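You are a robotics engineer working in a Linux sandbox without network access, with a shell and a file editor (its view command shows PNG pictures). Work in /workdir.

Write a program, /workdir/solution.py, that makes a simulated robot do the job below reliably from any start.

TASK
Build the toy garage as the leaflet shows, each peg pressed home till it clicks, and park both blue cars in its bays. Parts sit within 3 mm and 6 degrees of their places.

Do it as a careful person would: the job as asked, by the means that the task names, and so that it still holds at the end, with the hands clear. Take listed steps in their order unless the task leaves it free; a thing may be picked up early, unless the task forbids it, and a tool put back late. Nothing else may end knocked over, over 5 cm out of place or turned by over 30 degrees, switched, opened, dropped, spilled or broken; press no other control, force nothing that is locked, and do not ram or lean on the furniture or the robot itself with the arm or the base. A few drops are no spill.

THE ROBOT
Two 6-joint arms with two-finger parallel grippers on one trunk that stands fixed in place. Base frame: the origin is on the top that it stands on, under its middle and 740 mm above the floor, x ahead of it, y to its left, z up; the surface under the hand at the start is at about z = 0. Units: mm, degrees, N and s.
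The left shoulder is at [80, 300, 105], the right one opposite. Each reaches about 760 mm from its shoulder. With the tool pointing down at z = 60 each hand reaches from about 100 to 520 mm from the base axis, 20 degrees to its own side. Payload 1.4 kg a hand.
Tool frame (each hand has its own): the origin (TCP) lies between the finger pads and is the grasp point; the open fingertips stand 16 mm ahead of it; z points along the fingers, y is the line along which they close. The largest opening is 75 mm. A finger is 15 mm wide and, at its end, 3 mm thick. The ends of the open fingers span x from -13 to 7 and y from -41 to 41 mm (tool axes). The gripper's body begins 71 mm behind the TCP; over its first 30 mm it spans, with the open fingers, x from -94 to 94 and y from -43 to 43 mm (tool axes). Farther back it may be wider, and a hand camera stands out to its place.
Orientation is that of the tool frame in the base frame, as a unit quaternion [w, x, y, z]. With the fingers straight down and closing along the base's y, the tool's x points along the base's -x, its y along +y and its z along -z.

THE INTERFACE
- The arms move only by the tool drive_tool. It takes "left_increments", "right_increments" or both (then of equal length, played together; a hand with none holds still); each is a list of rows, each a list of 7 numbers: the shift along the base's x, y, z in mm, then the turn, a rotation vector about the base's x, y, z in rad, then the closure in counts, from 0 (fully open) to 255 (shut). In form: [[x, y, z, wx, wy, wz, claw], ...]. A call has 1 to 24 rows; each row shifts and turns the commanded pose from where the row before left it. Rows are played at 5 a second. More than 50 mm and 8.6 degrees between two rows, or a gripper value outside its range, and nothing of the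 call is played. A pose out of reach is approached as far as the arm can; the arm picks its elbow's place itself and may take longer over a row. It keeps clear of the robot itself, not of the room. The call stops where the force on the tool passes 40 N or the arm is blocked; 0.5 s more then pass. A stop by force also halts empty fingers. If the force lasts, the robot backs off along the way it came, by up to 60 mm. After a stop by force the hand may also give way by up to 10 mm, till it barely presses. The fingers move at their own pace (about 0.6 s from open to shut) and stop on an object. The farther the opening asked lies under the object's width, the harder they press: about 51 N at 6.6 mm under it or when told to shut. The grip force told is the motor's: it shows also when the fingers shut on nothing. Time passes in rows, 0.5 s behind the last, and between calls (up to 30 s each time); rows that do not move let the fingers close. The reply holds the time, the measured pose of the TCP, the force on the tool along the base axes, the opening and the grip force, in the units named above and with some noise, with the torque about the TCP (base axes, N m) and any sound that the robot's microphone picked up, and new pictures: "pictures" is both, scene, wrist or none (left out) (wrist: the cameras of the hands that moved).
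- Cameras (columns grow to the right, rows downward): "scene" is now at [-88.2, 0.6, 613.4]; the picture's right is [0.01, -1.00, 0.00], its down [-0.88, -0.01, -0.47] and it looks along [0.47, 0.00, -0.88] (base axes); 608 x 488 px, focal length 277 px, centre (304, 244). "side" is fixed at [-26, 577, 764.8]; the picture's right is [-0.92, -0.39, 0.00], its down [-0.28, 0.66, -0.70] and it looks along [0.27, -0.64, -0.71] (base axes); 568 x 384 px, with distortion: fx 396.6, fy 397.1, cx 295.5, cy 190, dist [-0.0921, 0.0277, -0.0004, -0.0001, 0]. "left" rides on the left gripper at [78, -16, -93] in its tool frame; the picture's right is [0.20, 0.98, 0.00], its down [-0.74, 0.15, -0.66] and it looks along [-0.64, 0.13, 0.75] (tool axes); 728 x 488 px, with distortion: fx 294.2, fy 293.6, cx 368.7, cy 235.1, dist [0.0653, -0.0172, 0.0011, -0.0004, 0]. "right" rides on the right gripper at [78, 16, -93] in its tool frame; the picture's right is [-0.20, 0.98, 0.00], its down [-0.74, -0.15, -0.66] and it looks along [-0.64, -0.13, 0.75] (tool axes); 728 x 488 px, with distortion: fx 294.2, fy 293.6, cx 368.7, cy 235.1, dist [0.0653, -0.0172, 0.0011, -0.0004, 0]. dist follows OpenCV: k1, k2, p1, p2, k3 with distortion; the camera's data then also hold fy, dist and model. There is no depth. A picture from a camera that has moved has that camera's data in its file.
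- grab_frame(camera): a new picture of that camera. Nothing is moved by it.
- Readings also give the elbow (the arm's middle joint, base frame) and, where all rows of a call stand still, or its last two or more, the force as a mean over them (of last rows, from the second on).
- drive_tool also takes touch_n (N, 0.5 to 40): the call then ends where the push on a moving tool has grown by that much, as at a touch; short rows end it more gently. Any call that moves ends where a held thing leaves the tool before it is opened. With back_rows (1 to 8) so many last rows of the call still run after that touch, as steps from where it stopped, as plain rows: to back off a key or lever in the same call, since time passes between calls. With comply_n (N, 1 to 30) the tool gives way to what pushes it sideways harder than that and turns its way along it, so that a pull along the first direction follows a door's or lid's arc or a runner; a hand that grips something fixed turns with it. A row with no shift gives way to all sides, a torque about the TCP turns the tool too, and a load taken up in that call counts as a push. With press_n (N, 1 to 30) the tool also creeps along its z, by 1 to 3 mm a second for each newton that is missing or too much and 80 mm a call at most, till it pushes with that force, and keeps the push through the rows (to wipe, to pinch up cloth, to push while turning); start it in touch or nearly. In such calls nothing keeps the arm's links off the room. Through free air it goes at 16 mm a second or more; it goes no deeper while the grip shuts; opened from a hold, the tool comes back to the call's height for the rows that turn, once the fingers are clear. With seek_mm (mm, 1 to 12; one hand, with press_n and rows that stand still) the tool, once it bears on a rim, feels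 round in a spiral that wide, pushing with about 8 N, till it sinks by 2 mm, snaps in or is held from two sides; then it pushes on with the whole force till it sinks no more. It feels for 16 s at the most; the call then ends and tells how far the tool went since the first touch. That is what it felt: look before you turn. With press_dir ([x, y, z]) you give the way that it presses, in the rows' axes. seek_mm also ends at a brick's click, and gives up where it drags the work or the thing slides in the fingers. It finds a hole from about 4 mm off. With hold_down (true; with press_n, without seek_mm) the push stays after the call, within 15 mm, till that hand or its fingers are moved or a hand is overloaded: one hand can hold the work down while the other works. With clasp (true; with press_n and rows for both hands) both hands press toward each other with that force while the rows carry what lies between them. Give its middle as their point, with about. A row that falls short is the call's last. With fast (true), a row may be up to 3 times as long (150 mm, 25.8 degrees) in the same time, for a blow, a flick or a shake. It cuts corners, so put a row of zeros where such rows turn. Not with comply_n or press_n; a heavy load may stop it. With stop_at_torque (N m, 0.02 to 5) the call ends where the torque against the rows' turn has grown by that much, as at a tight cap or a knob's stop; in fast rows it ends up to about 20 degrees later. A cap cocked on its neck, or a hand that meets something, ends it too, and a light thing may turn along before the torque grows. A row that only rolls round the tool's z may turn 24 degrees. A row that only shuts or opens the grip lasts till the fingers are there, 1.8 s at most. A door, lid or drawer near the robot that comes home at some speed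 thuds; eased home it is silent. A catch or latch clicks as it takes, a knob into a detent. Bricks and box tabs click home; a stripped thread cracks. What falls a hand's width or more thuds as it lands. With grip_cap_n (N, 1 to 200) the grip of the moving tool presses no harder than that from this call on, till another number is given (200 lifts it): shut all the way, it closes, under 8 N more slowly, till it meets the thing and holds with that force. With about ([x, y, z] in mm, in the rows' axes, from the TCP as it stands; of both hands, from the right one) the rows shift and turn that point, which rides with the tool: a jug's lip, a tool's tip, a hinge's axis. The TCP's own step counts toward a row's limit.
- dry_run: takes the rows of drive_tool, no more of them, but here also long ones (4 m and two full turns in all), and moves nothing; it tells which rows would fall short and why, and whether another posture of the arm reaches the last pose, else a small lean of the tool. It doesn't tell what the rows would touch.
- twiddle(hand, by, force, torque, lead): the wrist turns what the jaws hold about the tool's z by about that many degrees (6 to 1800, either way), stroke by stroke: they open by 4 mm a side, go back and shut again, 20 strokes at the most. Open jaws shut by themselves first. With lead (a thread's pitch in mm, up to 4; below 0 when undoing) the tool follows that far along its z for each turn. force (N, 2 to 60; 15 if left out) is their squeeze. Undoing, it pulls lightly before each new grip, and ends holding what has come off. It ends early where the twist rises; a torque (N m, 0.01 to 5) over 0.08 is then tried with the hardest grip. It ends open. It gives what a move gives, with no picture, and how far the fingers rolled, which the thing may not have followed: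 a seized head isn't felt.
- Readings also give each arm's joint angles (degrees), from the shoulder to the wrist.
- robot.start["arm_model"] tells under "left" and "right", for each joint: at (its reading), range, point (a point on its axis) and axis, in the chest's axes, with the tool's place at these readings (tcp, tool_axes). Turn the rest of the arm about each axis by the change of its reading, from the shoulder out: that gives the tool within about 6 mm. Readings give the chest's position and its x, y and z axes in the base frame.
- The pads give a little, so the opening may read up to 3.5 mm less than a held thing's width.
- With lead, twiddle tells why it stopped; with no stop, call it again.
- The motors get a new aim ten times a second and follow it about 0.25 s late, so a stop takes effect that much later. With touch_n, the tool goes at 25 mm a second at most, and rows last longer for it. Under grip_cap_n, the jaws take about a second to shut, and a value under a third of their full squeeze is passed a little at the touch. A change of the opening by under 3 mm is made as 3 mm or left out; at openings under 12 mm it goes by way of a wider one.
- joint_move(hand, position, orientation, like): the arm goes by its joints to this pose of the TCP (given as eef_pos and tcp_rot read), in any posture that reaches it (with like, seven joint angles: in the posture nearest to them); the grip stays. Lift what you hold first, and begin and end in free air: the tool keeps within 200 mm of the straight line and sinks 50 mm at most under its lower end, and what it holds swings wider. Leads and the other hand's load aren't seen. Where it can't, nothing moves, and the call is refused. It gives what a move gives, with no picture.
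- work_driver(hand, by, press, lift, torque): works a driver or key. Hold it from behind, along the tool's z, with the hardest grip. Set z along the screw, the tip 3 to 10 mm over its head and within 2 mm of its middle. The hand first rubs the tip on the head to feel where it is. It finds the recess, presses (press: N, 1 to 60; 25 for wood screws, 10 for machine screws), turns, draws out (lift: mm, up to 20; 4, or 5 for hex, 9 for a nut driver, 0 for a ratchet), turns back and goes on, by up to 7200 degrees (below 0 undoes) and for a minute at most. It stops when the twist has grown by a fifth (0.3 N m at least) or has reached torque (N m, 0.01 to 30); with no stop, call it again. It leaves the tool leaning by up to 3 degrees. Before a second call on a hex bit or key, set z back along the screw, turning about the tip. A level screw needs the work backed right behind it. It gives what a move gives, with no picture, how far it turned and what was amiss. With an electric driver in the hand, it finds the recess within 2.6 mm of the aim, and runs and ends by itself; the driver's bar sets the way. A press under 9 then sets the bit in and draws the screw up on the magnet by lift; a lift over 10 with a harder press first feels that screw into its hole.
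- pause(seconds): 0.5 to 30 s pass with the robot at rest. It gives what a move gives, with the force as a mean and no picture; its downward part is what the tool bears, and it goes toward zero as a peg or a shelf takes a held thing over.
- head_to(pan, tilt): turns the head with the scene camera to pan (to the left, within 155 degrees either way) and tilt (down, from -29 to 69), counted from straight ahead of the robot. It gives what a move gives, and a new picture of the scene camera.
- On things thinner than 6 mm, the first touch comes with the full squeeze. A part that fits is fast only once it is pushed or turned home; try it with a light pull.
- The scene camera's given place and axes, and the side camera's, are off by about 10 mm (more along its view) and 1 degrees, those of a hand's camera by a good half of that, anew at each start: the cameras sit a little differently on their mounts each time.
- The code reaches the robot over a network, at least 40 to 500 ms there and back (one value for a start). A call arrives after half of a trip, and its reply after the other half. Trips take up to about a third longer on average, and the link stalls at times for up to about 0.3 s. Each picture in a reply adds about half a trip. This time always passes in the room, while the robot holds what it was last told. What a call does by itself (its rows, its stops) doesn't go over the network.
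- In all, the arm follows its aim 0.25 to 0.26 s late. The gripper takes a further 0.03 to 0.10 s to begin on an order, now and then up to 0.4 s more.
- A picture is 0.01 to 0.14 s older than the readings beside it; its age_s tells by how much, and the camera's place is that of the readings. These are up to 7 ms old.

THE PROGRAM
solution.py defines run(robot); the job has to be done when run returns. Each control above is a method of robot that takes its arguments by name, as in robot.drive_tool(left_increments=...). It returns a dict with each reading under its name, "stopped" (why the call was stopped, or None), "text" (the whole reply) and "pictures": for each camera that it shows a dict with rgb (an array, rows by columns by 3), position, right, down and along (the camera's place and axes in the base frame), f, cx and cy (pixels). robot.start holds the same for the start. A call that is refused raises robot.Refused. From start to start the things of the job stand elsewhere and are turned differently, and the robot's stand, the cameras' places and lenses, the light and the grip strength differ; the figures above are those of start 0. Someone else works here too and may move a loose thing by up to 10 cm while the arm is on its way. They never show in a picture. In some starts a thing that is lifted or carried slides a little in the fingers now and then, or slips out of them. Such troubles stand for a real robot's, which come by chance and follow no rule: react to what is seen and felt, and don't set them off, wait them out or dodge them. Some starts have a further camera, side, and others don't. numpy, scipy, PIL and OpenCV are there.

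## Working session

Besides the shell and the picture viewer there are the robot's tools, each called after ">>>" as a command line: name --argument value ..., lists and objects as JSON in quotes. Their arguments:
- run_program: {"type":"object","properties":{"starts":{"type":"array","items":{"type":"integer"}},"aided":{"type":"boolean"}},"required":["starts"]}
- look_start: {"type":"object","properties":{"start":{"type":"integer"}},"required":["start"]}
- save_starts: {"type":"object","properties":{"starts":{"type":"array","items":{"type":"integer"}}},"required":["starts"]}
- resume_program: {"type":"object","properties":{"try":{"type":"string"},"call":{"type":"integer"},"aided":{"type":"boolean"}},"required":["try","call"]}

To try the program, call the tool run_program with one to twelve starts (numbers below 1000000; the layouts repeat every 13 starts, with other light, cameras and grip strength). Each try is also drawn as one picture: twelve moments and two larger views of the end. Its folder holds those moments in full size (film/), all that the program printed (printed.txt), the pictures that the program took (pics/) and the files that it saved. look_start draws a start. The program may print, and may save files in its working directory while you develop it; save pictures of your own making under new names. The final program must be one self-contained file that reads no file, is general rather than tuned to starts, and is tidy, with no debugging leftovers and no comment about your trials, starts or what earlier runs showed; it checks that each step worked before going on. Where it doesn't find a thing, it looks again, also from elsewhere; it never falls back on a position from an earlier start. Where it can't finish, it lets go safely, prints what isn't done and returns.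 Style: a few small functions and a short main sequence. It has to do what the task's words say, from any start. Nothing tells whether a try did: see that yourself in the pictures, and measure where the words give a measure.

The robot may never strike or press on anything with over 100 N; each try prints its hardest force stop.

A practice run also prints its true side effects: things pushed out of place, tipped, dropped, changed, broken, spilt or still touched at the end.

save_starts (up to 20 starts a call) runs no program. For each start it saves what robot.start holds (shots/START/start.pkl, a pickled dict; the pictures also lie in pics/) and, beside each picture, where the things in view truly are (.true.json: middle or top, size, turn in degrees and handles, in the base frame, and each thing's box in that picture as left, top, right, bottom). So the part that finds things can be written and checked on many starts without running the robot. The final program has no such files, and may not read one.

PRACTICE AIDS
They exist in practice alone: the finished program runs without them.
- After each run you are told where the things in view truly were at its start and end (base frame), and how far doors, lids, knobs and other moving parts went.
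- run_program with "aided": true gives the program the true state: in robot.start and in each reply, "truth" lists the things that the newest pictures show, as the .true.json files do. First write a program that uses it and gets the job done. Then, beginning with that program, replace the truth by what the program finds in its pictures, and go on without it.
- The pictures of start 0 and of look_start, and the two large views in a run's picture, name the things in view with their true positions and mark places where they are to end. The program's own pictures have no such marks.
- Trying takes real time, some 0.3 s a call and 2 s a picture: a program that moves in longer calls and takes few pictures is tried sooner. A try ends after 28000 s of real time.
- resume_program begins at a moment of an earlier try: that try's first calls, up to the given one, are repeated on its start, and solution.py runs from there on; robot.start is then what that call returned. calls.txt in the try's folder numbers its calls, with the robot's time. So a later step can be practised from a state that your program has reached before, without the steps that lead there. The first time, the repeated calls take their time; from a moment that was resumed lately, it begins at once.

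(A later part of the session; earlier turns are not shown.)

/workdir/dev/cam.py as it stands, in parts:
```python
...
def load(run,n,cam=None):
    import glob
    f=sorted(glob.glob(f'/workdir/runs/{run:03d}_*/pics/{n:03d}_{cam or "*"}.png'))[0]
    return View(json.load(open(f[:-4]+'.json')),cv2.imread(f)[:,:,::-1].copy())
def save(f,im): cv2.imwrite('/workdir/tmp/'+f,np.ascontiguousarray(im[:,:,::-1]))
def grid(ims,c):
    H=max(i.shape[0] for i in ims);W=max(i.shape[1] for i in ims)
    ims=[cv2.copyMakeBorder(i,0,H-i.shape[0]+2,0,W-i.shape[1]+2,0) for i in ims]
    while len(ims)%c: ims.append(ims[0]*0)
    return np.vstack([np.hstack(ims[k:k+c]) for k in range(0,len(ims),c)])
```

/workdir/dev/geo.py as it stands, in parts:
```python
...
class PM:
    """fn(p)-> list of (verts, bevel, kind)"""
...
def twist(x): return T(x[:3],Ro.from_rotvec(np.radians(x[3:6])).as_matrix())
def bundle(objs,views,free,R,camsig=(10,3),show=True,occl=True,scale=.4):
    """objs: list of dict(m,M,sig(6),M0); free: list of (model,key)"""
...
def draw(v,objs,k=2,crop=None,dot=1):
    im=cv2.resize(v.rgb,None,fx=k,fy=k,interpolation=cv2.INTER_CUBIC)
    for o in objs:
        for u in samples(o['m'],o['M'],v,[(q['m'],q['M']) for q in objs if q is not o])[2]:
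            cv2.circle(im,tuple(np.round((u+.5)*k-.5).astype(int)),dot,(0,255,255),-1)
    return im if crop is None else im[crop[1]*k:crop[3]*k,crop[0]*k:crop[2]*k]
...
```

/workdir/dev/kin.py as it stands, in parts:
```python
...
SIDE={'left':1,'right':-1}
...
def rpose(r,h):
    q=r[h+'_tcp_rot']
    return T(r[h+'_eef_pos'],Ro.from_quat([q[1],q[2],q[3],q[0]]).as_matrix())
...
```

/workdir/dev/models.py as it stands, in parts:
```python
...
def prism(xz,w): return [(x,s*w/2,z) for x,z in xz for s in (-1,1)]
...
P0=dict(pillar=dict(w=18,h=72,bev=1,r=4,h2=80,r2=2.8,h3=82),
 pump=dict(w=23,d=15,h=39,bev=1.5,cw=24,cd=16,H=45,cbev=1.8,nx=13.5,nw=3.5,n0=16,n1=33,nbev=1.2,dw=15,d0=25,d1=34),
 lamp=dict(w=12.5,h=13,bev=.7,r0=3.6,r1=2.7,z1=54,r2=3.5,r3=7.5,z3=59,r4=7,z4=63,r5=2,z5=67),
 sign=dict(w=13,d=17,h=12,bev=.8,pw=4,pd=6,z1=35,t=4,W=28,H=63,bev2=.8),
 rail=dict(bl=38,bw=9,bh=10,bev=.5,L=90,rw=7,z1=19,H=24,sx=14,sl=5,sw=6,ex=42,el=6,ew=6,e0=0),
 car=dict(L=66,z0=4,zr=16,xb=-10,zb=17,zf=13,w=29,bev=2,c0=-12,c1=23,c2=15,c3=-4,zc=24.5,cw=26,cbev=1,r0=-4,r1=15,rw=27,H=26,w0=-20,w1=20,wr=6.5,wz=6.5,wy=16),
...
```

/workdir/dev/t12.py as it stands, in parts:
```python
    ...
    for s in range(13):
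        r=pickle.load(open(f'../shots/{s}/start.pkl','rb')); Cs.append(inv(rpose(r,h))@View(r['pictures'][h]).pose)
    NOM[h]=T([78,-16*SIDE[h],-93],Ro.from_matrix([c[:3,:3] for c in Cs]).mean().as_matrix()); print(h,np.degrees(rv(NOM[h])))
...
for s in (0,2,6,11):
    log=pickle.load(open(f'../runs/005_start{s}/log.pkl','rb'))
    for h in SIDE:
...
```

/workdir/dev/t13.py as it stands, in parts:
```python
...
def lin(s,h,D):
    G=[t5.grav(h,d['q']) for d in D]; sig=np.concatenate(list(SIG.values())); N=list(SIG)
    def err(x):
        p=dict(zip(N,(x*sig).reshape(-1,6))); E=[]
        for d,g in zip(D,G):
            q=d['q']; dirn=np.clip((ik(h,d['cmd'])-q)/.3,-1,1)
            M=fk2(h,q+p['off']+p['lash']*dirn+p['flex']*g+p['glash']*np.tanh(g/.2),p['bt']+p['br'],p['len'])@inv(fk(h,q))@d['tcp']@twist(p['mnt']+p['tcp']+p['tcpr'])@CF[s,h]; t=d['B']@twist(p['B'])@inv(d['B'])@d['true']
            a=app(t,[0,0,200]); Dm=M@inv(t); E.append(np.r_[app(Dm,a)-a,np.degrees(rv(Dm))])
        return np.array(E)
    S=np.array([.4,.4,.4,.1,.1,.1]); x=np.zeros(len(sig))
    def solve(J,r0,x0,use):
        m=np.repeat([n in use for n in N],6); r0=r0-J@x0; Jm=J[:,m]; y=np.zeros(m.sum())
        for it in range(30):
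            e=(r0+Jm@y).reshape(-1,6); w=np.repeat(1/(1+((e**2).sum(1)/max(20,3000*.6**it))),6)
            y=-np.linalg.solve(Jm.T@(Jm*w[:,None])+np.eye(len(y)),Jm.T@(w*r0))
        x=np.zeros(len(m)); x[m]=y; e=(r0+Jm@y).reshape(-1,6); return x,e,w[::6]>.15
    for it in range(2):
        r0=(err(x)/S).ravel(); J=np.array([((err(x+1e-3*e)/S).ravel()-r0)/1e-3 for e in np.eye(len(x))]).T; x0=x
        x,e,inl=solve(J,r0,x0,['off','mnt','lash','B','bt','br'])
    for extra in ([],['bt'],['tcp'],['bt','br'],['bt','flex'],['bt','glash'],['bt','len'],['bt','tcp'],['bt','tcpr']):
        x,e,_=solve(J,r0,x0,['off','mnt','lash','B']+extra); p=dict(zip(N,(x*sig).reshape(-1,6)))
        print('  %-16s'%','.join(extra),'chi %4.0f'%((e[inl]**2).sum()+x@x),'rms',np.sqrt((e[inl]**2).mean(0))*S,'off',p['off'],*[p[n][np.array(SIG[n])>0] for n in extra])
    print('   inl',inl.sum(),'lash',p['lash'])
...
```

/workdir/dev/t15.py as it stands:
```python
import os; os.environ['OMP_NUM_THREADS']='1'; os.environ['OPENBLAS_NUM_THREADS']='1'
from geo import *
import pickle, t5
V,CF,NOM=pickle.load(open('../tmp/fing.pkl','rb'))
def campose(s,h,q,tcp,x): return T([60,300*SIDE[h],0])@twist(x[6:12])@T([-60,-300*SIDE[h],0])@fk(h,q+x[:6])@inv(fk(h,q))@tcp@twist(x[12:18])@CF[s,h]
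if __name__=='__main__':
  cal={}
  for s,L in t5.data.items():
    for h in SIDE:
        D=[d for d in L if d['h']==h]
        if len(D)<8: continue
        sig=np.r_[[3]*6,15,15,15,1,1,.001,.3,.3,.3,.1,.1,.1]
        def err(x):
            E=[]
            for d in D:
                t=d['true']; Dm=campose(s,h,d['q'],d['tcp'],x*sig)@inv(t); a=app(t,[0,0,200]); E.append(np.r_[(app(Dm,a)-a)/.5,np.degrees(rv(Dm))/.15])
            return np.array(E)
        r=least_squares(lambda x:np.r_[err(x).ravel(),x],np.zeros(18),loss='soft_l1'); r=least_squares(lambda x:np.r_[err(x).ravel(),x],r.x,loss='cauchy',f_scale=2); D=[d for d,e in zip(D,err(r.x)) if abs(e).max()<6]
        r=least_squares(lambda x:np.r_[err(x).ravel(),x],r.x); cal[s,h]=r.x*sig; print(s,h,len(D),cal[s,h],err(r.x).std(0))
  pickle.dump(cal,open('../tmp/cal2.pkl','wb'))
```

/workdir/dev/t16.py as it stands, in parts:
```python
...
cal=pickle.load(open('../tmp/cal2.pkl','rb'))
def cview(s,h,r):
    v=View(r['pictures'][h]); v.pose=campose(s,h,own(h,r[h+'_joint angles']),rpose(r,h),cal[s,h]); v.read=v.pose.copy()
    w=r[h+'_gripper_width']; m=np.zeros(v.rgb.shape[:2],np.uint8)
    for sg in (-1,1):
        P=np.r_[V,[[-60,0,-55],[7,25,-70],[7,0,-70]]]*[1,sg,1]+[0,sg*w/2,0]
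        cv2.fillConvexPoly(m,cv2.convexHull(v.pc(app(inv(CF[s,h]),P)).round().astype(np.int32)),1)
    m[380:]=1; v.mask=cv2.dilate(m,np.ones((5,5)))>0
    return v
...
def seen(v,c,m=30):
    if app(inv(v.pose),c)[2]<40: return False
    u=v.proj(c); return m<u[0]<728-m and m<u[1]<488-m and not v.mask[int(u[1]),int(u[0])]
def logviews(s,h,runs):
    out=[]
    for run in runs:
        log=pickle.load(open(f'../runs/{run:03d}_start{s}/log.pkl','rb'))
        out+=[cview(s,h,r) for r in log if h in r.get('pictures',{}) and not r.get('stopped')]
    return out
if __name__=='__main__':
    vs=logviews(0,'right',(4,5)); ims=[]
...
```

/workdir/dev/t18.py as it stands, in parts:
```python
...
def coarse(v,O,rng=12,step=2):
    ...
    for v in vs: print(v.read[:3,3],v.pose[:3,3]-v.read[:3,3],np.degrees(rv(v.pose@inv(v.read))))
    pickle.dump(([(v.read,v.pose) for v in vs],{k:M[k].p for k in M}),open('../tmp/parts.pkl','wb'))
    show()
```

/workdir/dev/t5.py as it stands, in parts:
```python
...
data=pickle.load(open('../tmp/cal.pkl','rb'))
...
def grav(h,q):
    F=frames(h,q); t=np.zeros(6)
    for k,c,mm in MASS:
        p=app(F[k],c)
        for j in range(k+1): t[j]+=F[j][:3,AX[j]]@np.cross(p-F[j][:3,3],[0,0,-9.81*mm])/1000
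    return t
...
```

View /workdir/tmp/m.png

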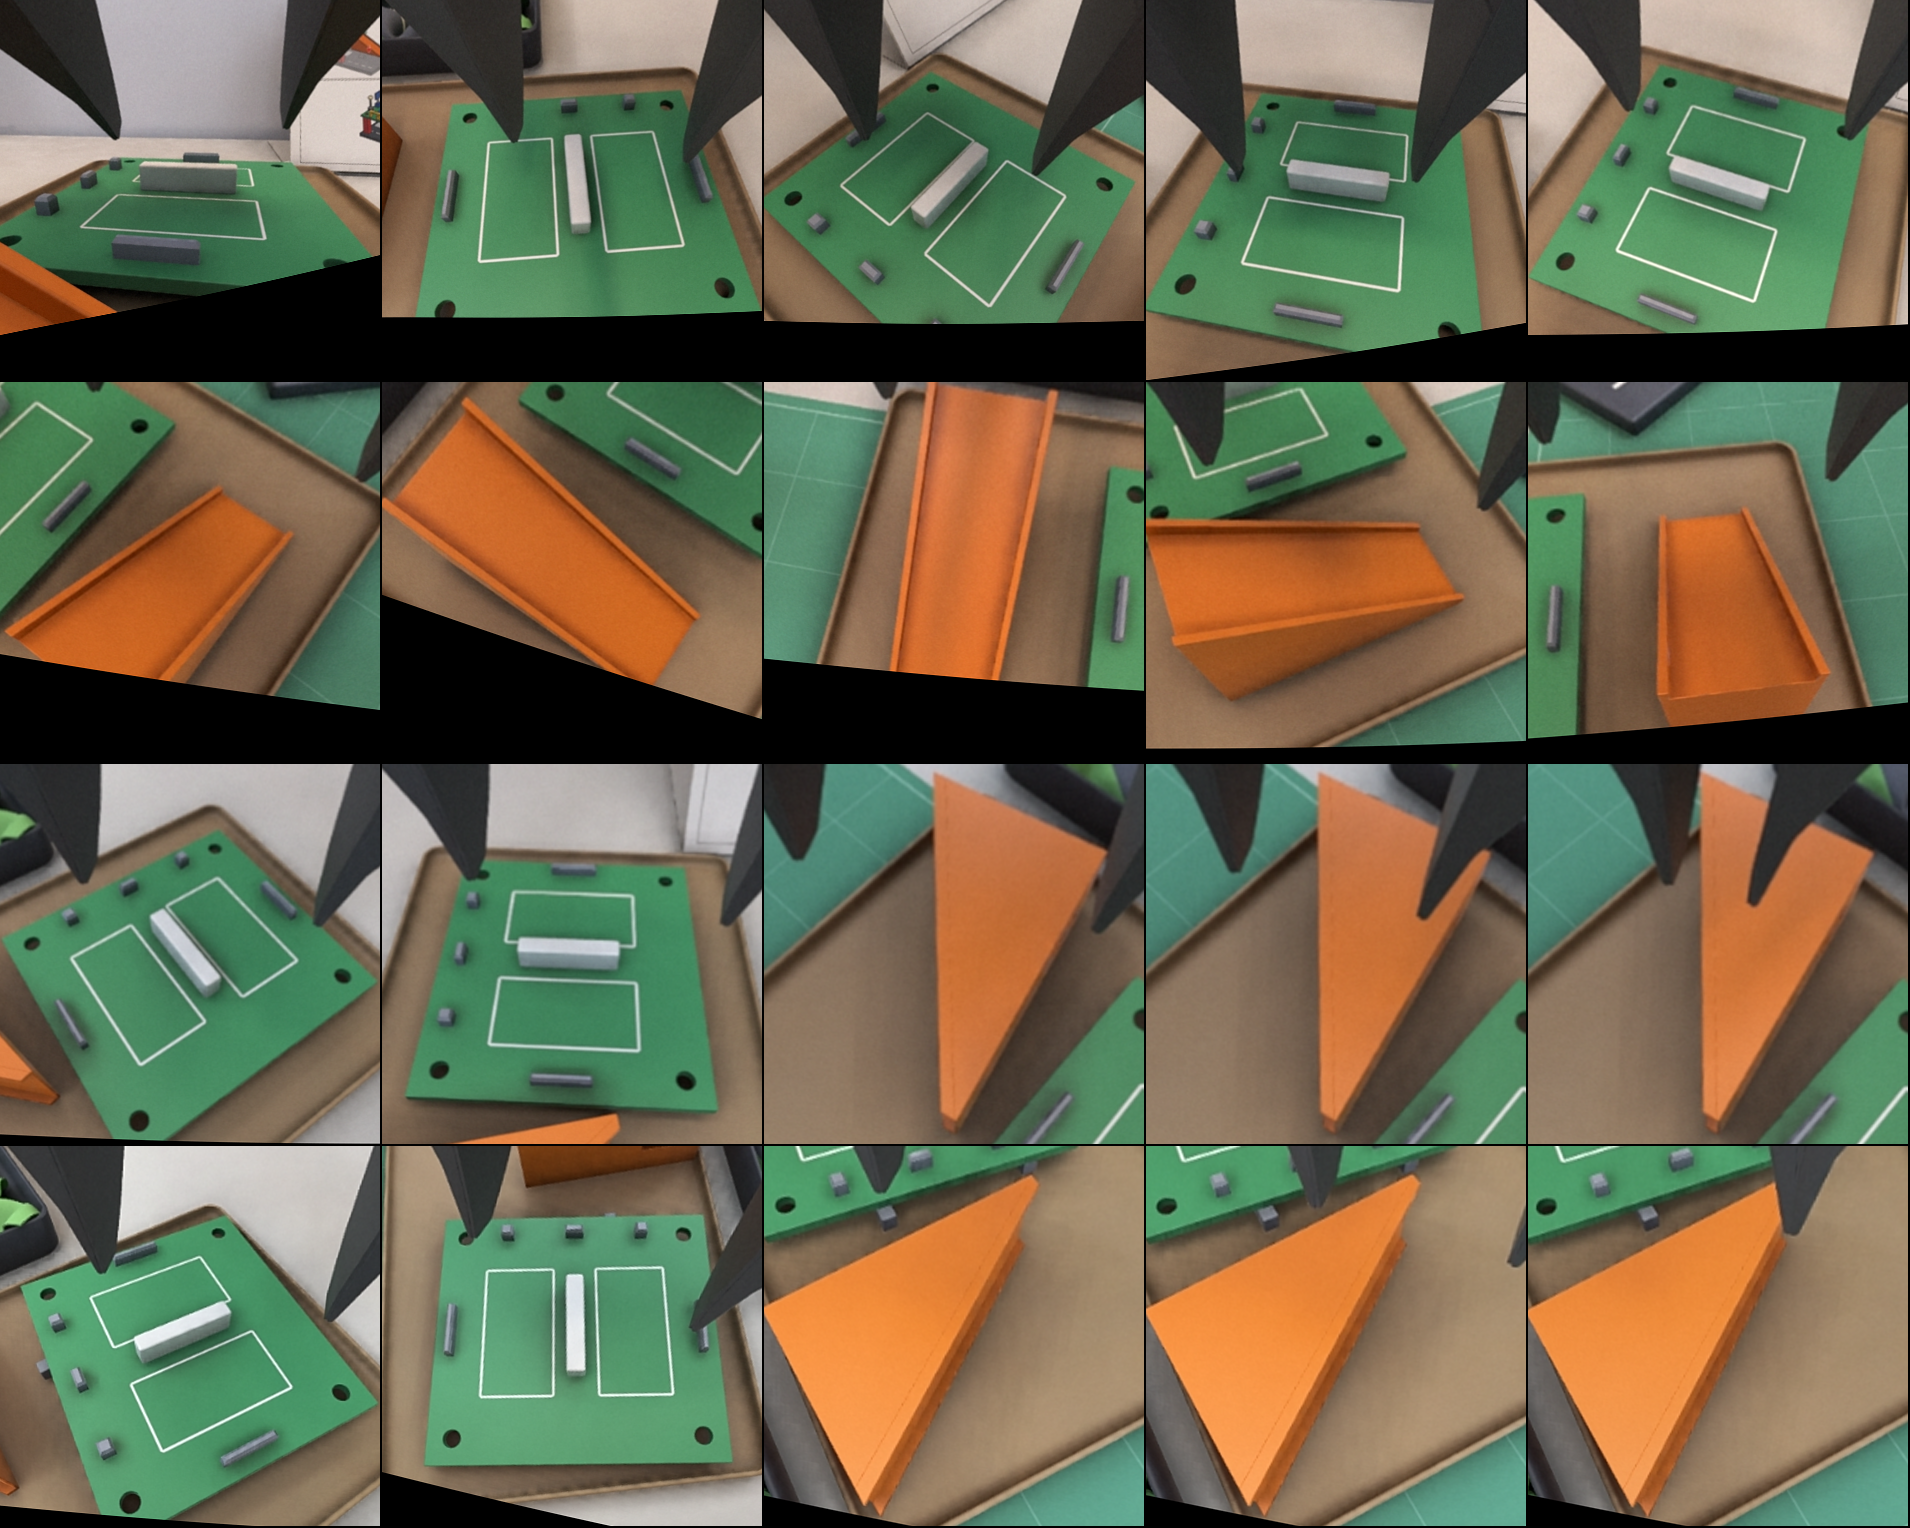

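```bash
cd /workdir/dev && cat >> models.py <<'E'
def ramp(p):
    S=[(prism([(-p['L']/2,0),(p['L']/2,0),(p['L']/2,p['t']),(-p['L']/2,p['H'])],p['w']-.1),0,'')]
    for s in (-1,1): S.append(([(x,s*y,z) for x,z in [(-p['L']/2,0),(p['L']/2,0),(p['L']/2,p['kt']),(-p['L']/2,p['kH'])] for y in (p['w']/2,p['w']/2-p['kw'])],0,''))
    return S
P0['ramp']=dict(L=121,t=1,H=76,w=48,kt=6,kH=82,kw=3)
E
cat > t20.py <<'E'
from t16 import *
import models
from t18 import coarse
M={k:PM(getattr(models,k),models.P0[k],2.5) for k in ('deck','ramp')}
G={}
for s,runs in ((0,(4,5)),(2,(5,)),(6,(5,))):
    O=[]
    for t in json.load(open(f'../shots/{s}/pics/000_scene.true.json'))['things']:
        if t['name'] in('garage ramp','parking deck'):
            k=t['name'].split()[1]; tilt={2:-90,6:90}[s] if t['tilt'] else 0
            X=T(t['centre'])@rot('z',t['yaw'])@rot('x',tilt)@T([0,0,-t['size'][2]/2])
            O.append(dict(m=M[k],M=X,M0=X,sig=np.array([1,1,.1,.05,.05,1]) if not tilt else np.array([1,.2,1,.1,1,.1]),k=k,c=np.array(t['centre'])))
    vs=[v for v in logviews(s,'left',runs) if any(seen(v,o['c']) and np.linalg.norm(v.pose[:3,3]-o['c'])<300 for o in O)]
    vs=[v for v in vs if coarse(v,O)>100]
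    for R in (5,4,3): bundle(O,vs,[],R,camsig=(10,1))
    G[s]=(O,vs)
free=[(M[k],p) for k in M for p in M[k].p if p not in ('W','z') and (k,p)!=('deck','L')]
ims=[]
for s in (0,2,6,0):
    O,vs=G[s]
    for R in (4,3,2,1.5): bundle(O,vs,free,R,camsig=(10,1))
    for k in M: print(k,{p:round(float(x),2) for p,x in M[k].p.items()})
    for o in O: print(o['k'],(inv(o['M0'])@o['M'])[:3,3],np.degrees(rv(inv(o['M0'])@o['M'])))
    if s or not ims: ims+=[draw(v,O,1,dot=0)[:380,50:680] for v in vs[-6::2][:3]]
for s in G:
    for v in G[s][1]: print(s,v.read[:3,3],v.pose[:3,3]-v.read[:3,3],np.degrees(rv(v.pose@inv(v.read))))
pickle.dump({s:[(v.read,v.pose) for v in G[s][1]] for s in G},open('../tmp/parts2.pkl','wb'))
save('m.png',grid(ims,3))
E
time python t20.py | grep -v '^[0-9][0-9][0-9] '
```

```text
26
R 5 n 22373 med 0.646
R 4 n 22224 med 0.44
R 3 n 21546 med 0.346
R 5 n 8037 med 0.799
R 4 n 7907 med 0.668
R 3 n 7476 med 0.527
R 5 n 11712 med 0.434
R 4 n 11540 med 0.338
R 3 n 11258 med 0.285
R 4 n 22072 med 0.202
R 3 n 21883 med 0.159
R 2 n 21503 med 0.152
R 1.5 n 21246 med 0.149
deck {'z': 6.0, 'L': 150.0, 'W': 164.0, 'bev': 1.0, 'dx': 0.0, 'dl': 55.85, 'dw': 9.94, 'H': 21.64, 'dbev': 1.0, 'lx': -62.12, 'ly': 40.91, 'lw': 6.96, 'lz': 14.93, 'c': 1.03, 'ch': 2.85, 'c2': 0.98, 'rx': -0.1, 'ry': 72.85, 'rl': 30.15, 'rw': 1.98, 'rz': 13.96, 'hr': 4.66, 'hx': 61.02, 'hy': 67.89, 'bx': 0.08, 'by': 33.99, 'bl': 75.29, 'bw': 40.75, 'bt': -0.01, 'sx': -62.08, 'sw': 5.06, 'sd': 10.94}
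ramp {'L': 120.8, 't': 0.95, 'H': 75.42, 'w': 48.11, 'kt': 5.66, 'kH': 81.66, 'kw': 3.0}
deck [-0.41 -0.02 -0.09] [0.1  0.03 0.49]
ramp [0.3 0.1 0.1] [-0.01 -0.02  0.48]
R 4 n 7669 med 0.303
R 3 n 7396 med 0.236
R 2 n 7014 med 0.203
R 1.5 n 6626 med 0.18
deck {'z': 6.0, 'L': 150.0, 'W': 164.0, 'bev': 1.0, 'dx': -0.1, 'dl': 56.26, 'dw': 10.54, 'H': 20.2, 'dbev': 1.0, 'lx': -62.41, 'ly': 41.9, 'lw': 7.91, 'lz': 13.96, 'c': 1.37, 'ch': 4.5, 'c2': 0.87, 'rx': 0.3, 'ry': 73.35, 'rl': 29.56, 'rw': 1.7, 'rz': 13.6, 'hr': 4.55, 'hx': 61.04, 'hy': 67.75, 'bx': 0.26, 'by': 34.01, 'bl': 75.0, 'bw': 40.91, 'bt': -0.01, 'sx': -62.41, 'sw': 5.88, 'sd': 10.53}
ramp {'L': 120.65, 't': 1.08, 'H': 75.77, 'w': 47.27, 'kt': 5.43, 'kH': 82.24, 'kw': 2.33}
deck [ 0.12 -0.85  0.  ] [0.   0.01 0.36]
ramp [-0.02  0.    0.76] [-0.   -0.21 -0.01]
R 4 n 11304 med 0.122
R 3 n 11730 med 0.111
R 2 n 11780 med 0.108
R 1.5 n 11819 med 0.106
deck {'z': 6.0, 'L': 150.0, 'W': 164.0, 'bev': 1.0, 'dx': 0.13, 'dl': 55.74, 'dw': 9.95, 'H': 21.49, 'dbev': 1.0, 'lx': -61.83, 'ly': 40.97, 'lw': 7.07, 'lz': 14.97, 'c': 1.15, 'ch': 2.83, 'c2': 1.09, 'rx': 0.18, 'ry': 72.92, 'rl': 30.11, 'rw': 2.18, 'rz': 14.11, 'hr': 4.77, 'hx': 60.94, 'hy': 67.9, 'bx': 0.29, 'by': 33.95, 'bl': 75.3, 'bw': 40.75, 'bt': -0.01, 'sx': -61.83, 'sw': 5.12, 'sd': 11.11}
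ramp {'L': 120.71, 't': 0.15, 'H': 74.85, 'w': 47.88, 'kt': 5.68, 'kH': 81.41, 'kw': 0.05}
deck [-0.22  0.1  -0.01] [ 0.03 -0.01 -0.12]
ramp [0.32 0.05 0.22] [-0.03 -0.33 -0.02]
R 4 n 23263 med 0.18
R 3 n 23128 med 0.175
R 2 n 22658 med 0.164
R 1.5 n 22265 med 0.159
deck {'z': 6.0, 'L': 150.0, 'W': 164.0, 'bev': 1.0, 'dx': -0.01, 'dl': 55.86, 'dw': 9.94, 'H': 21.63, 'dbev': 1.0, 'lx': -62.16, 'ly': 40.91, 'lw': 6.99, 'lz': 14.91, 'c': 1.02, 'ch': 3.3, 'c2': 0.72, 'rx': -0.09, 'ry': 72.88, 'rl': 30.25, 'rw': 1.47, 'rz': 13.99, 'hr': 4.65, 'hx': 61.0, 'hy': 67.88, 'bx': 0.07, 'by': 34.0, 'bl': 75.33, 'bw': 40.76, 'bt': -0.01, 'sx': -62.1, 'sw': 5.11, 'sd': 10.97}
ramp {'L': 120.56, 't': 0.17, 'H': 73.46, 'w': 48.11, 'kt': 6.13, 'kH': 81.98, 'kw': 0.02}
deck [-0.27 -0.04 -0.03] [0.07 0.   0.52]
ramp [0.17 0.12 0.03] [-0.03  0.    0.52]
0 [297.5  271.82 160.1 ] [-1.03  1.04 -2.71] [-0.19  0.51  0.01]
0 [394.42 213.6  167.7 ] [-1.89 -0.41 -2.96] [-0.39  0.45 -0.41]
0 [345.55 356.87 165.25] [-0.66  0.07 -2.73] [-0.07  0.47  0.13]
0 [250.48 267.95  75.88] [-4.31 -1.43 -3.22] [ 0.13  0.29 -0.1 ]
0 [243.01 268.28 213.29] [ 1.02 -1.04 -1.74] [-0.02  0.66 -0.25]
0 [223.95 267.48 227.38] [ 1.41 -0.83 -2.44] [-0.14  0.23 -0.4 ]
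0 [215.38 339.96 218.71] [ 0.9  -0.98 -1.26] [-0.24  0.58  0.07]
0 [265.49 234.91 222.97] [-2.05 -1.28 -2.78] [-0.26  0.38 -0.42]
0 [265.72 386.9  210.77] [ 0.05 -0.17 -2.41] [-0.35  0.23 -0.  ]
0 [173.91 323.55 213.4 ] [ 0.49 -0.13 -1.17] [-0.48  0.55 -0.16]
0 [207.47 308.59 183.83] [-3.52 -1.03 -3.01] [ 0.17  0.14 -0.14]
0 [305.58 255.63 206.56] [-0.12  1.47 -2.89] [-0.43  0.37 -0.09]
0 [233.02 160.05 199.94] [ 1.22 -0.47 -1.06] [0.1  0.99 0.19]
0 [193.98 189.99 222.85] [ 0.57 -0.76 -0.11] [-0.18  0.75 -0.34]
0 [220.19 155.37 199.84] [ 0.42 -1.05 -0.67] [-0.33  0.77 -0.08]
0 [148.27 395.69 204.85] [ 0.31 -0.93 -0.33] [-0.02  0.51 -0.16]
0 [153.25 399.52 205.08] [-0.02 -0.67 -0.78] [-0.11  0.46 -0.  ]
0 [153.75 399.33 204.88] [-0.11 -0.8  -0.89] [-0.11  0.47  0.12]
0 [153.69 399.34 204.69] [-0.12 -0.68 -0.83] [-0.17  0.5   0.1 ]
0 [153.5  399.15 204.49] [ 0.02 -0.47 -0.76] [-0.2   0.52  0.09]
2 [243.93 481.6  239.69] [-0.41 -0.98 -3.11] [-0.2  -0.37 -0.19]
2 [209.36 427.51 211.17] [-0.44 -0.09 -1.  ] [-0.61  0.19 -0.33]
2 [326.74 384.13 233.1 ] [ 3.75  0.59 -0.91] [-0.47  0.23 -0.02]
2 [195.55 390.45 246.81] [ 5.55 -0.37  0.39] [-0.63  0.61 -0.06]
2 [ 82.36 455.2  232.3 ] [-1.74 -1.43 -2.98] [-0.27 -0.19 -0.13]
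2 [ 81.73 514.22 207.73] [-0.31 -2.55 -1.07] [-0.18  0.25 -0.  ]
2 [315.8  448.22 238.53] [1.65 0.21 0.23] [-0.3   0.    0.17]
2 [316.73 448.9  238.69] [ 1.03 -0.71 -1.15] [ 0.06 -0.12  0.03]
2 [316.66 448.69 238.95] [ 1.16 -0.88 -1.57] [ 0.09 -0.08  0.16]
2 [316.85 448.68 239.05] [ 0.95 -0.73 -1.61] [ 0.09 -0.13  0.17]
6 [175.23 554.48 188.89] [ 4.65  0.42 -3.16] [-1.19  0.29 -0.29]
6 [285.75 445.76 211.72] [ 4.66  2.38 -1.17] [-1.15  0.28  0.02]
6 [417.79 538.71 245.21] [ 4.63  1.25 -4.68] [-1.01  0.15 -0.33]
6 [316.25 406.14 211.1 ] [ 3.78  2.72 -1.3 ] [-1.06 -0.06  0.2 ]
6 [187.31 432.29 192.14] [ 4.6   1.26 -2.07] [-1.33  0.01 -0.01]
6 [ 23.14 513.64 199.79] [ 4.94  2.71 -5.3 ] [-1.46 -0.31 -0.12]
6 [123.97 626.7  235.16] [ 3.64  2.42 -6.13] [-1.13 -0.31  0.2 ]
6 [124.73 627.02 235.81] [ 3.3   2.5  -6.16] [-1.07 -0.42  0.18]
6 [125.07 627.23 236.19] [ 3.21  2.45 -6.48] [-1.26 -0.33  0.23]
6 [125.18 627.6  235.98] [ 3.56  2.34 -6.14] [-1.03 -0.3   0.12]
real	0m21.624s
user	0m21.037s
sys	0m0.827s
```

View /workdir/tmp/m.png

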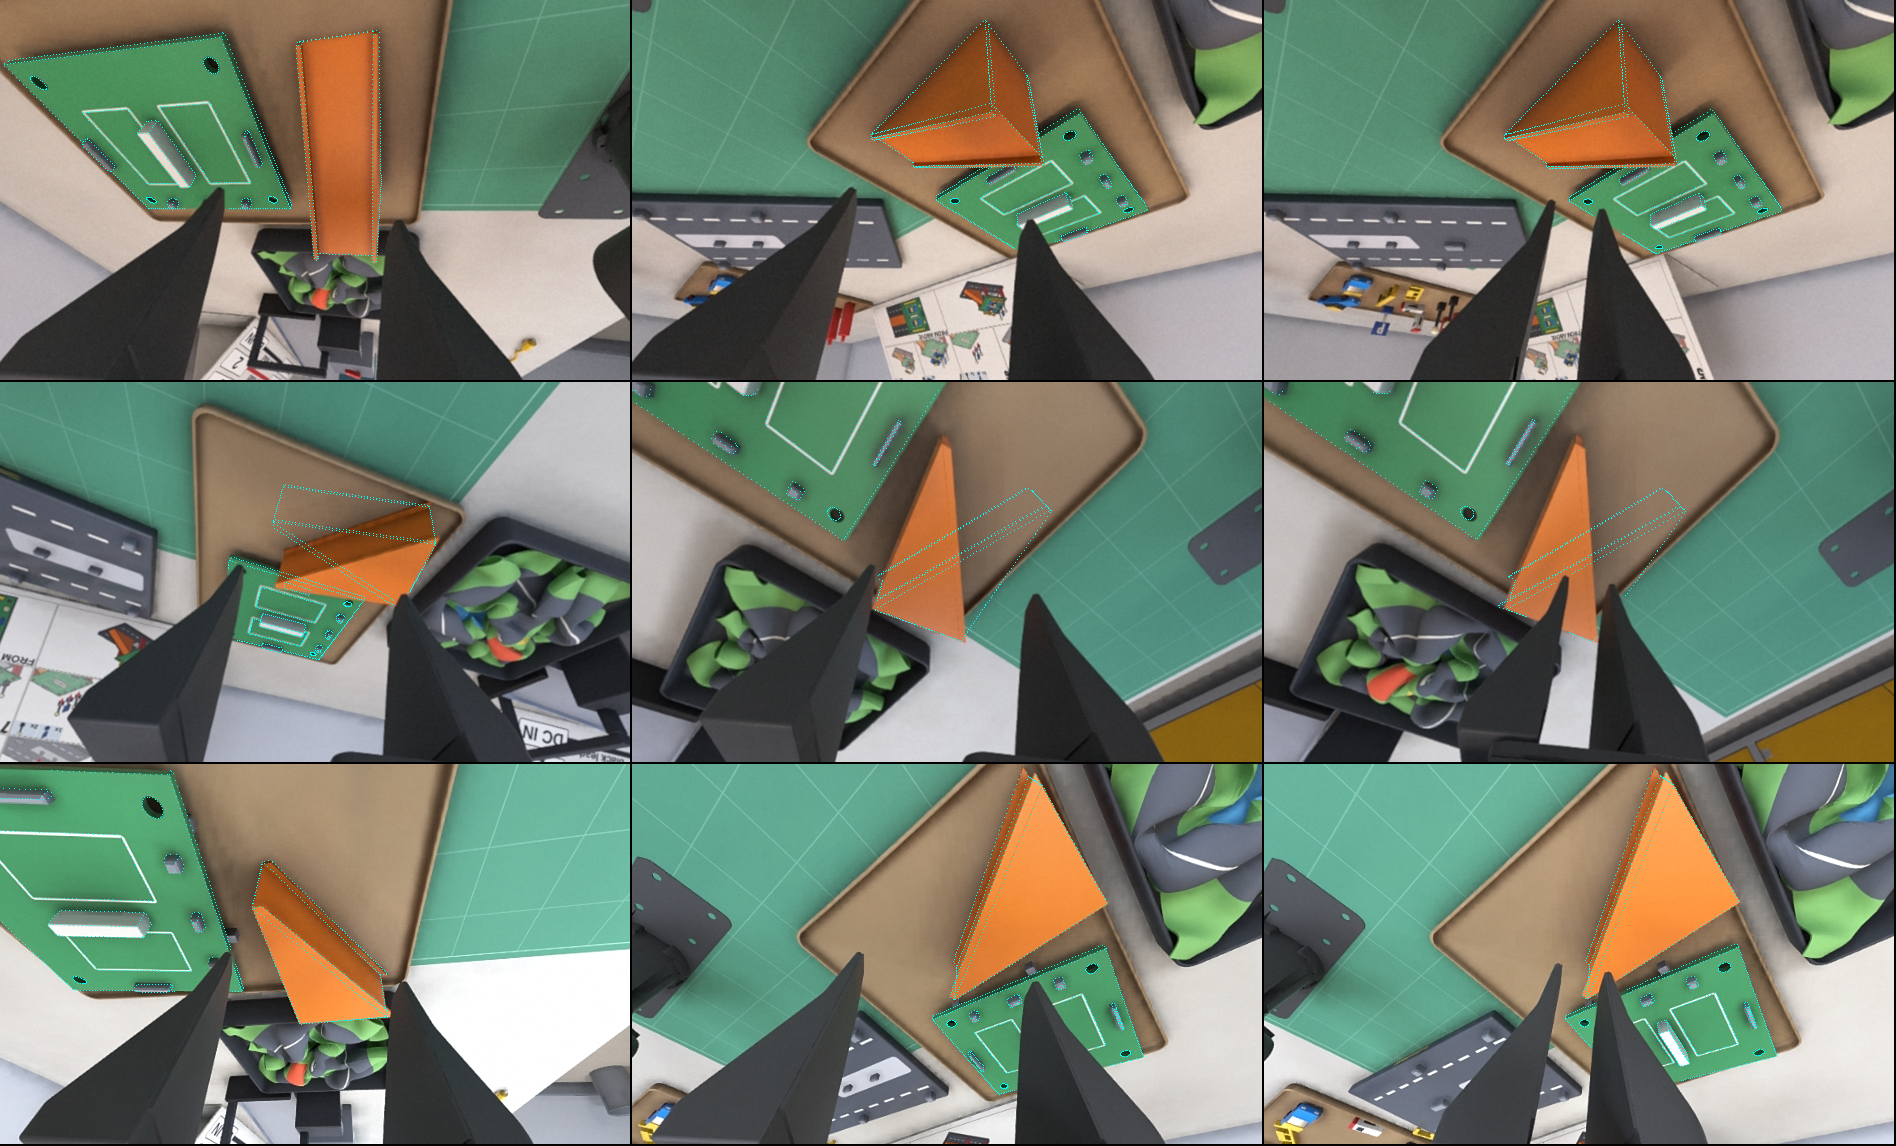

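```bash
cd /workdir/dev
cat > t21.py <<'E'
from t16 import *
import t5
P1=pickle.load(open('../tmp/parts.pkl','rb'))[0]; P2=pickle.load(open('../tmp/parts2.pkl','rb'))
def extra(s,h,L):
    out=[]
    for run in ((4,5) if s==0 else (5,)):
        for r in pickle.load(open(f'../runs/{run:03d}_start{s}/log.pkl','rb')):
            if h in r.get('pictures',{}) and not r.get('stopped') and 'cmd' in r:
                q=own(h,r[h+'_joint angles']); C=campose(s,h,q,rpose(r,h),cal[s,h])
                for a,b in L:
                    if np.abs(a-C).max()<1e-6: out.append(dict(q=q,tcp=rpose(r,h),cmd=r['cmd'],true=b,B=T([350,300*SIDE[h],0]),grp=1))
    return out
def fk2(h,q,b,dl):
    return T([60,300*SIDE[h],0])@twist(b)@rot('z',q[0])@T([20,0,105])@rot('y',q[1])@T([0,0,264+dl[0]])@rot('y',q[2]-90)@T([245+dl[1],0,60])@rot('y',q[3])@T([74+dl[2],0,0])@rot('z',q[4])@rot('x',q[5])@T([166.3,0,-44])@rot('y',90)
SIG=dict(off=[3]*6,mnt=[.3,.3,.3,.1,.2,.1],lash=[.3,.3,.1,.05,.05,.3],B=[.5,.5,.1,.05,.05,.3],B2=[1,1,.1,.05,.05,.5],flex=[0,.3,.3,1,1,1],bt=[15,15,15,0,0,0],br=[0,0,0,1,1,0],len=[5,5,5,0,0,0],glash=[0,.3,.3,.3,.3,.3],tcp=[10,10,10,0,0,0],s1=[1]*6,c1=[1]*6,s2=[.5]*6,c2=[.5]*6,wr=[0,0,0,1,1,1],lx=[10,10,10,0,0,0],ly=[10,10,10,0,0,0],lz=[10,10,10,0,0,0],rx=[0,0,0,2,2,2],ry=[0,0,0,2,2,2],rz=[0,0,0,2,2,2])
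def lin(s,h,D,opts):
    G=[t5.grav(h,d['q']) for d in D]; sig=np.concatenate(list(SIG.values())); N=list(SIG)
    def err(x):
        p=dict(zip(N,(x*sig).reshape(-1,6))); E=[]
        for d,g in zip(D,G):
            q=d['q']; dirn=np.clip((ik(h,d['cmd'])-q)/.3,-1,1); a=np.radians(q); u=(d['tcp'][:3,3]-[300,300*SIDE[h],150])/500
            M=fk2(h,q+p['off']+p['lash']*dirn+p['flex']*g+p['glash']*np.tanh(g/.2)+p['s1']*np.sin(a)+p['c1']*np.cos(a)+p['s2']*np.sin(2*a)+p['c2']*np.cos(2*a),p['bt']+p['br'],p['len'])@inv(fk(h,q))@d['tcp']
            w=twist(p['wr']+u[0]*(p['lx']+p['rx'])+u[1]*(p['ly']+p['ry'])+u[2]*(p['lz']+p['rz'])); M=T(M[:3,3]+w[:3,3],w[:3,:3]@M[:3,:3])@twist(p['mnt']+p['tcp'])@CF[s,h]
            t=d['B']@twist(p['B2' if 'grp' in d else 'B'])@inv(d['B'])@d['true']
            a=app(t,[0,0,200]); Dm=M@inv(t); E.append(np.r_[app(Dm,a)-a,np.degrees(rv(Dm))])
        return np.array(E)
    S=np.array([.4,.4,.4,.12,.12,.12]); x=np.zeros(len(sig))
    def solve(J,r0,x0,use):
        m=np.repeat([n in use for n in N],6); r0=r0-J@x0; Jm=J[:,m]; y=np.zeros(m.sum())
        for it in range(30):
            e=(r0+Jm@y).reshape(-1,6); w=np.repeat(1/(1+((e**2).sum(1)/max(30,3000*.6**it))),6)
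            y=-np.linalg.solve(Jm.T@(Jm*w[:,None])+np.eye(len(y)),Jm.T@(w*r0))
        x=np.zeros(len(m)); x[m]=y; e=(r0+Jm@y).reshape(-1,6); return x,e,w[::6]>.15
    base=['off','mnt','lash','B','B2','bt']
    for it in range(2):
        r0=(err(x)/S).ravel(); J=np.array([((err(x+1e-3*e)/S).ravel()-r0)/1e-3 if sg else r0*0 for e,sg in zip(np.eye(len(x)),sig)]).T; x0=x
        x,e,inl=solve(J,r0,x0,base+['br','s1','c1','s2','c2'])
    for extra in opts:
        x,e,_=solve(J,r0,x0,base+extra); p=dict(zip(N,(x*sig).reshape(-1,6)))
        print('  %-14s'%','.join(extra),'chi %4.0f'%((e[inl]**2).sum()+x@x),'rms',np.sqrt((e[inl]**2).mean(0))*S,*[p[n][np.array(SIG[n])>0] for n in extra[-2:]])
    return e*S
if __name__=='__main__':
  for s,h,L in ((0,'right',P1),(0,'left',P2[0]),(6,'left',P2[6])):
    D=[d for d in t5.data[s] if d['h']==h]+extra(s,h,L); print(s,h,len(D))
    lin(s,h,D,([],['br'],['wr'],['flex'],['br','flex'],['len'],['s1','c1'],['s2','c2'],['br','s1','c1'],['lx','ly','lz'],['wr','rx','ry','rz'],['wr','lx','ly','lz','rx','ry','rz']))
E
time python t21.py
```

```text
0 right 36
                 chi  928 rms [0.58 0.32 1.26 0.24 0.2  0.09]
  br             chi  205 rms [0.49 0.34 0.26 0.13 0.11 0.08] [-0.08 -1.26]
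  wr             chi  471 rms [0.55 0.38 0.99 0.13 0.12 0.09] [-0.01 -1.25  0.07]
  flex           chi  844 rms [0.49 0.32 1.21 0.24 0.2  0.09] [ 0.08  0.58  0.13  0.46 -0.  ]
  br,flex        chi  156 rms [0.42 0.33 0.25 0.1  0.08 0.08] [-0.05 -1.3 ] [ 0.05 -0.07  0.5   0.86 -0.  ]
  len            chi  880 rms [0.49 0.3  1.25 0.24 0.18 0.09] [ 1.22 -1.97 -2.71]
  s1,c1          chi  868 rms [0.55 0.33 1.2  0.24 0.19 0.09] [-0.08  0.08 -0.47 -0.62 -0.43  0.01] [-0.25  1.39  0.47  1.05 -1.37  0.03]
  s2,c2          chi  854 rms [0.56 0.35 1.18 0.23 0.18 0.09] [-0.02  0.07  0.31  0.32 -0.27 -0.03] [-0.11  0.54  0.12  0.66 -0.54  0.01]
  br,s1,c1       chi  158 rms [0.39 0.33 0.22 0.11 0.1  0.08] [-0.06  0.48  0.14 -0.08 -0.54  0.01] [ 0.03 -0.12 -0.31  0.18 -0.01  0.02]
  lx,ly,lz       chi  523 rms [0.47 0.36 0.57 0.23 0.17 0.1 ] [-3.5  -1.68 -6.06] [-2.61  0.44  1.01]
  wr,rx,ry,rz    chi  447 rms [0.54 0.37 0.97 0.11 0.11 0.08] [-0.44 -0.25 -0.22] [-0.9  -0.24 -0.3 ]
  wr,lx,ly,lz,rx,ry,rz chi  170 rms [0.43 0.34 0.31 0.1  0.09 0.08] [-0.41 -0.11 -0.29] [-0.95 -0.27 -0.23]
0 left 36
                 chi  677 rms [0.68 0.37 0.96 0.15 0.22 0.09]
  br             chi  292 rms [0.64 0.28 0.36 0.13 0.18 0.07] [ 0.24 -0.76]
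  wr             chi  422 rms [0.68 0.3  0.71 0.13 0.18 0.07] [ 0.42 -0.83 -0.05]
  flex           chi  647 rms [0.5  0.34 1.01 0.15 0.24 0.09] [ 0.01  0.51 -0.04 -0.04 -0.  ]
  br,flex        chi  261 rms [0.48 0.24 0.35 0.13 0.2  0.07] [ 0.22 -0.79] [ 0.   -0.    0.36  0.24 -0.  ]
  len            chi  572 rms [0.5  0.32 0.92 0.16 0.21 0.09] [-1.12 -3.23 -4.98]
  s1,c1          chi  603 rms [0.69 0.35 0.83 0.16 0.23 0.09] [-0.29 -0.38 -0.59  0.66 -0.06  0.  ] [ 0.01  2.91  0.44  0.85  0.42 -0.07]
  s2,c2          chi  582 rms [0.66 0.35 0.83 0.17 0.22 0.09] [-0.11 -0.14  0.27  0.56 -0.01  0.  ] [-0.1   1.09  0.39 -0.19  0.16 -0.03]
  br,s1,c1       chi  246 rms [0.52 0.25 0.34 0.13 0.17 0.06] [-0.24  0.03 -0.62  1.22 -0.21 -0.01] [-0.21  0.09 -0.19  0.95  0.26 -0.05]
  lx,ly,lz       chi  437 rms [0.67 0.32 0.44 0.17 0.2  0.1 ] [ 4.58 -1.75  6.2 ] [-5.54 -0.77 -1.02]
  wr,rx,ry,rz    chi  392 rms [0.67 0.27 0.69 0.13 0.17 0.07] [ 0.21  0.52 -0.61] [-0.35  1.43 -0.09]
  wr,lx,ly,lz,rx,ry,rz chi  260 rms [0.63 0.23 0.3  0.12 0.17 0.07] [-0.26  0.75 -0.94] [-0.3   1.26  0.16]
6 left 26
                 chi  525 rms [0.56 0.45 0.81 0.2  0.2  0.12]
  br             chi  194 rms [0.49 0.44 0.27 0.1  0.17 0.13] [-0.54 -0.86]
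  wr             chi  415 rms [0.53 0.45 0.98 0.1  0.18 0.13] [-0.3 -0.6 -0. ]
  flex           chi  445 rms [0.51 0.39 0.88 0.19 0.16 0.12] [ 0.12  0.36  0.56  0.32 -0.  ]
  br,flex        chi  159 rms [0.45 0.41 0.28 0.08 0.15 0.13] [-0.48 -0.88] [ 0.04  0.04  0.63  0.62 -0.  ]
  len            chi  515 rms [0.51 0.38 0.88 0.22 0.2  0.12] [ 0.7  -3.78 -3.97]
  s1,c1          chi  448 rms [0.54 0.39 0.85 0.17 0.18 0.11] [ 0.2   0.42  0.96 -0.18 -0.2  -0.11] [-0.29  0.06  0.43  1.63  0.21 -0.02]
  s2,c2          chi  445 rms [0.53 0.4  0.85 0.18 0.18 0.1 ] [ 0.14  0.21  0.21  0.7  -0.12  0.  ] [-0.33 -0.07 -0.54  0.52  0.07 -0.05]
  br,s1,c1       chi  150 rms [0.43 0.41 0.26 0.08 0.15 0.11] [ 0.23  0.22 -0.77  0.23 -0.38 -0.14] [ 0.07 -0.38  0.05  0.97  0.33  0.03]
  lx,ly,lz       chi  420 rms [0.51 0.38 0.5  0.24 0.21 0.12] [-4.13  0.43 -4.45] [-8.54  6.58  1.99]
  wr,rx,ry,rz    chi  356 rms [0.53 0.44 0.88 0.11 0.17 0.1 ] [0.74 1.61 0.25] [ 1.32 -0.01  0.77]
  wr,lx,ly,lz,rx,ry,rz chi  159 rms [0.5  0.38 0.27 0.08 0.15 0.1 ] [-0.98 -0.02  0.76] [0.59 0.73 0.38]
real	0m7.393s
user	0m7.251s
sys	0m0.112s
```

```bash
cd /workdir/dev
cat > t22.py <<'E'
from cam import *
import pickle
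ims=[]
def wb(im):
    f=im.reshape(-1,3)[::7].astype(np.float32); mx,mn=f.max(1),f.min(1); k=(mx>110)&(mx<250)&(mn>.7*mx); w=np.median(f[k]/f[k].mean(1,keepdims=True),0); return w,np.percentile(f[k].mean(1),70)
def hist(L):
    H=np.zeros((100,180))
    for im in L:
        w,lv=wb(im); hsv=cv2.cvtColor(cv2.GaussianBlur(im,(0,0),.8).astype(np.float32)/w/255,cv2.COLOR_RGB2HSV).reshape(-1,3); k=hsv[:,2]>.2
        H+=np.histogram2d(hsv[k,1],(hsv[k,0]+40)%360,[100,180],[[0,1.001],[0,360]])[0]
    H=np.log1p(H/len(L))[::-1]; o=cv2.resize((255-np.clip(H*50,0,255)).astype(np.uint8),None,fx=2.6,fy=3,interpolation=cv2.INTER_NEAREST); o=cv2.cvtColor(o,8)
    for hh in range(0,320,20): cv2.line(o,(int((hh+40)*1.3),0),(int((hh+40)*1.3),300),(255,200,200)); cv2.putText(o,str(hh),(int((hh+40)*1.3)-8,295),0,.3,(255,0,0))
    for ss in range(1,5): cv2.line(o,(0,ss*60),(470,ss*60),(200,200,255))
    return o,w,lv
for s in (0,2,6,11):
    log=pickle.load(open(f'../runs/005_start{s}/log.pkl','rb'))
    for h in SIDE:
        o,w,lv=hist([r['pictures'][h]['rgb'] for r in log if h in r.get('pictures',{})]); cv2.putText(o,f'{s} {h}',(330,20),0,.6,(0,0,255)); ims.append(o)
for s in (1,3,4,5,7,8,9,10,12):
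    r=pickle.load(open(f'../shots/{s}/start.pkl','rb')); o,w,lv=hist([r['pictures'][h]['rgb'] for h in ('left','right','scene')]); cv2.putText(o,f'{s}',(330,20),0,.6,(0,0,255)); ims.append(o)
    print(s,[(wb(r['pictures'][h]['rgb'])[0],int(wb(r['pictures'][h]['rgb'])[1])) for h in ('left','right','scene')])
save('m.png',grid(ims[:16],4))
E
python t22.py
```

```text
1 [(array([1.08, 0.98, 0.94], dtype=float32), 215), (array([1.04, 0.98, 0.98], dtype=float32), 195), (array([1.  , 0.99, 1.01], dtype=float32), 206)]
3 [(array([1.06, 1.  , 0.95], dtype=float32), 184), (array([1.02, 0.99, 0.99], dtype=float32), 191), (array([1.03, 0.99, 0.98], dtype=float32), 200)]
4 [(array([1.09, 0.97, 0.94], dtype=float32), 209), (array([1.  , 0.98, 1.02], dtype=float32), 178), (array([1.01, 0.99, 0.99], dtype=float32), 172)]
5 [(array([1.02, 0.97, 1.  ], dtype=float32), 207), (array([1.02, 0.98, 0.99], dtype=float32), 190), (array([1., 1., 1.], dtype=float32), 202)]
7 [(array([1.03, 0.99, 0.98], dtype=float32), 194), (array([1.01, 0.98, 1.  ], dtype=float32), 198), (array([1.05, 0.99, 0.96], dtype=float32), 189)]
8 [(array([1.07, 1.  , 0.93], dtype=float32), 189), (array([1.04, 0.99, 0.96], dtype=float32), 182), (array([1.11, 0.99, 0.9 ], dtype=float32), 187)]
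9 [(array([1.07, 0.98, 0.95], dtype=float32), 208), (array([0.97, 0.99, 1.04], dtype=float32), 197), (array([0.96, 0.98, 1.06], dtype=float32), 211)]
10 [(array([1.06, 1.01, 0.93], dtype=float32), 205), (array([1.02, 1.  , 0.97], dtype=float32), 186), (array([1.04, 1.  , 0.95], dtype=float32), 202)]
12 [(array([1.05, 1.  , 0.95], dtype=float32), 198), (array([0.99, 0.99, 1.02], dtype=float32), 222), (array([0.96, 0.99, 1.05], dtype=float32), 207)]
```

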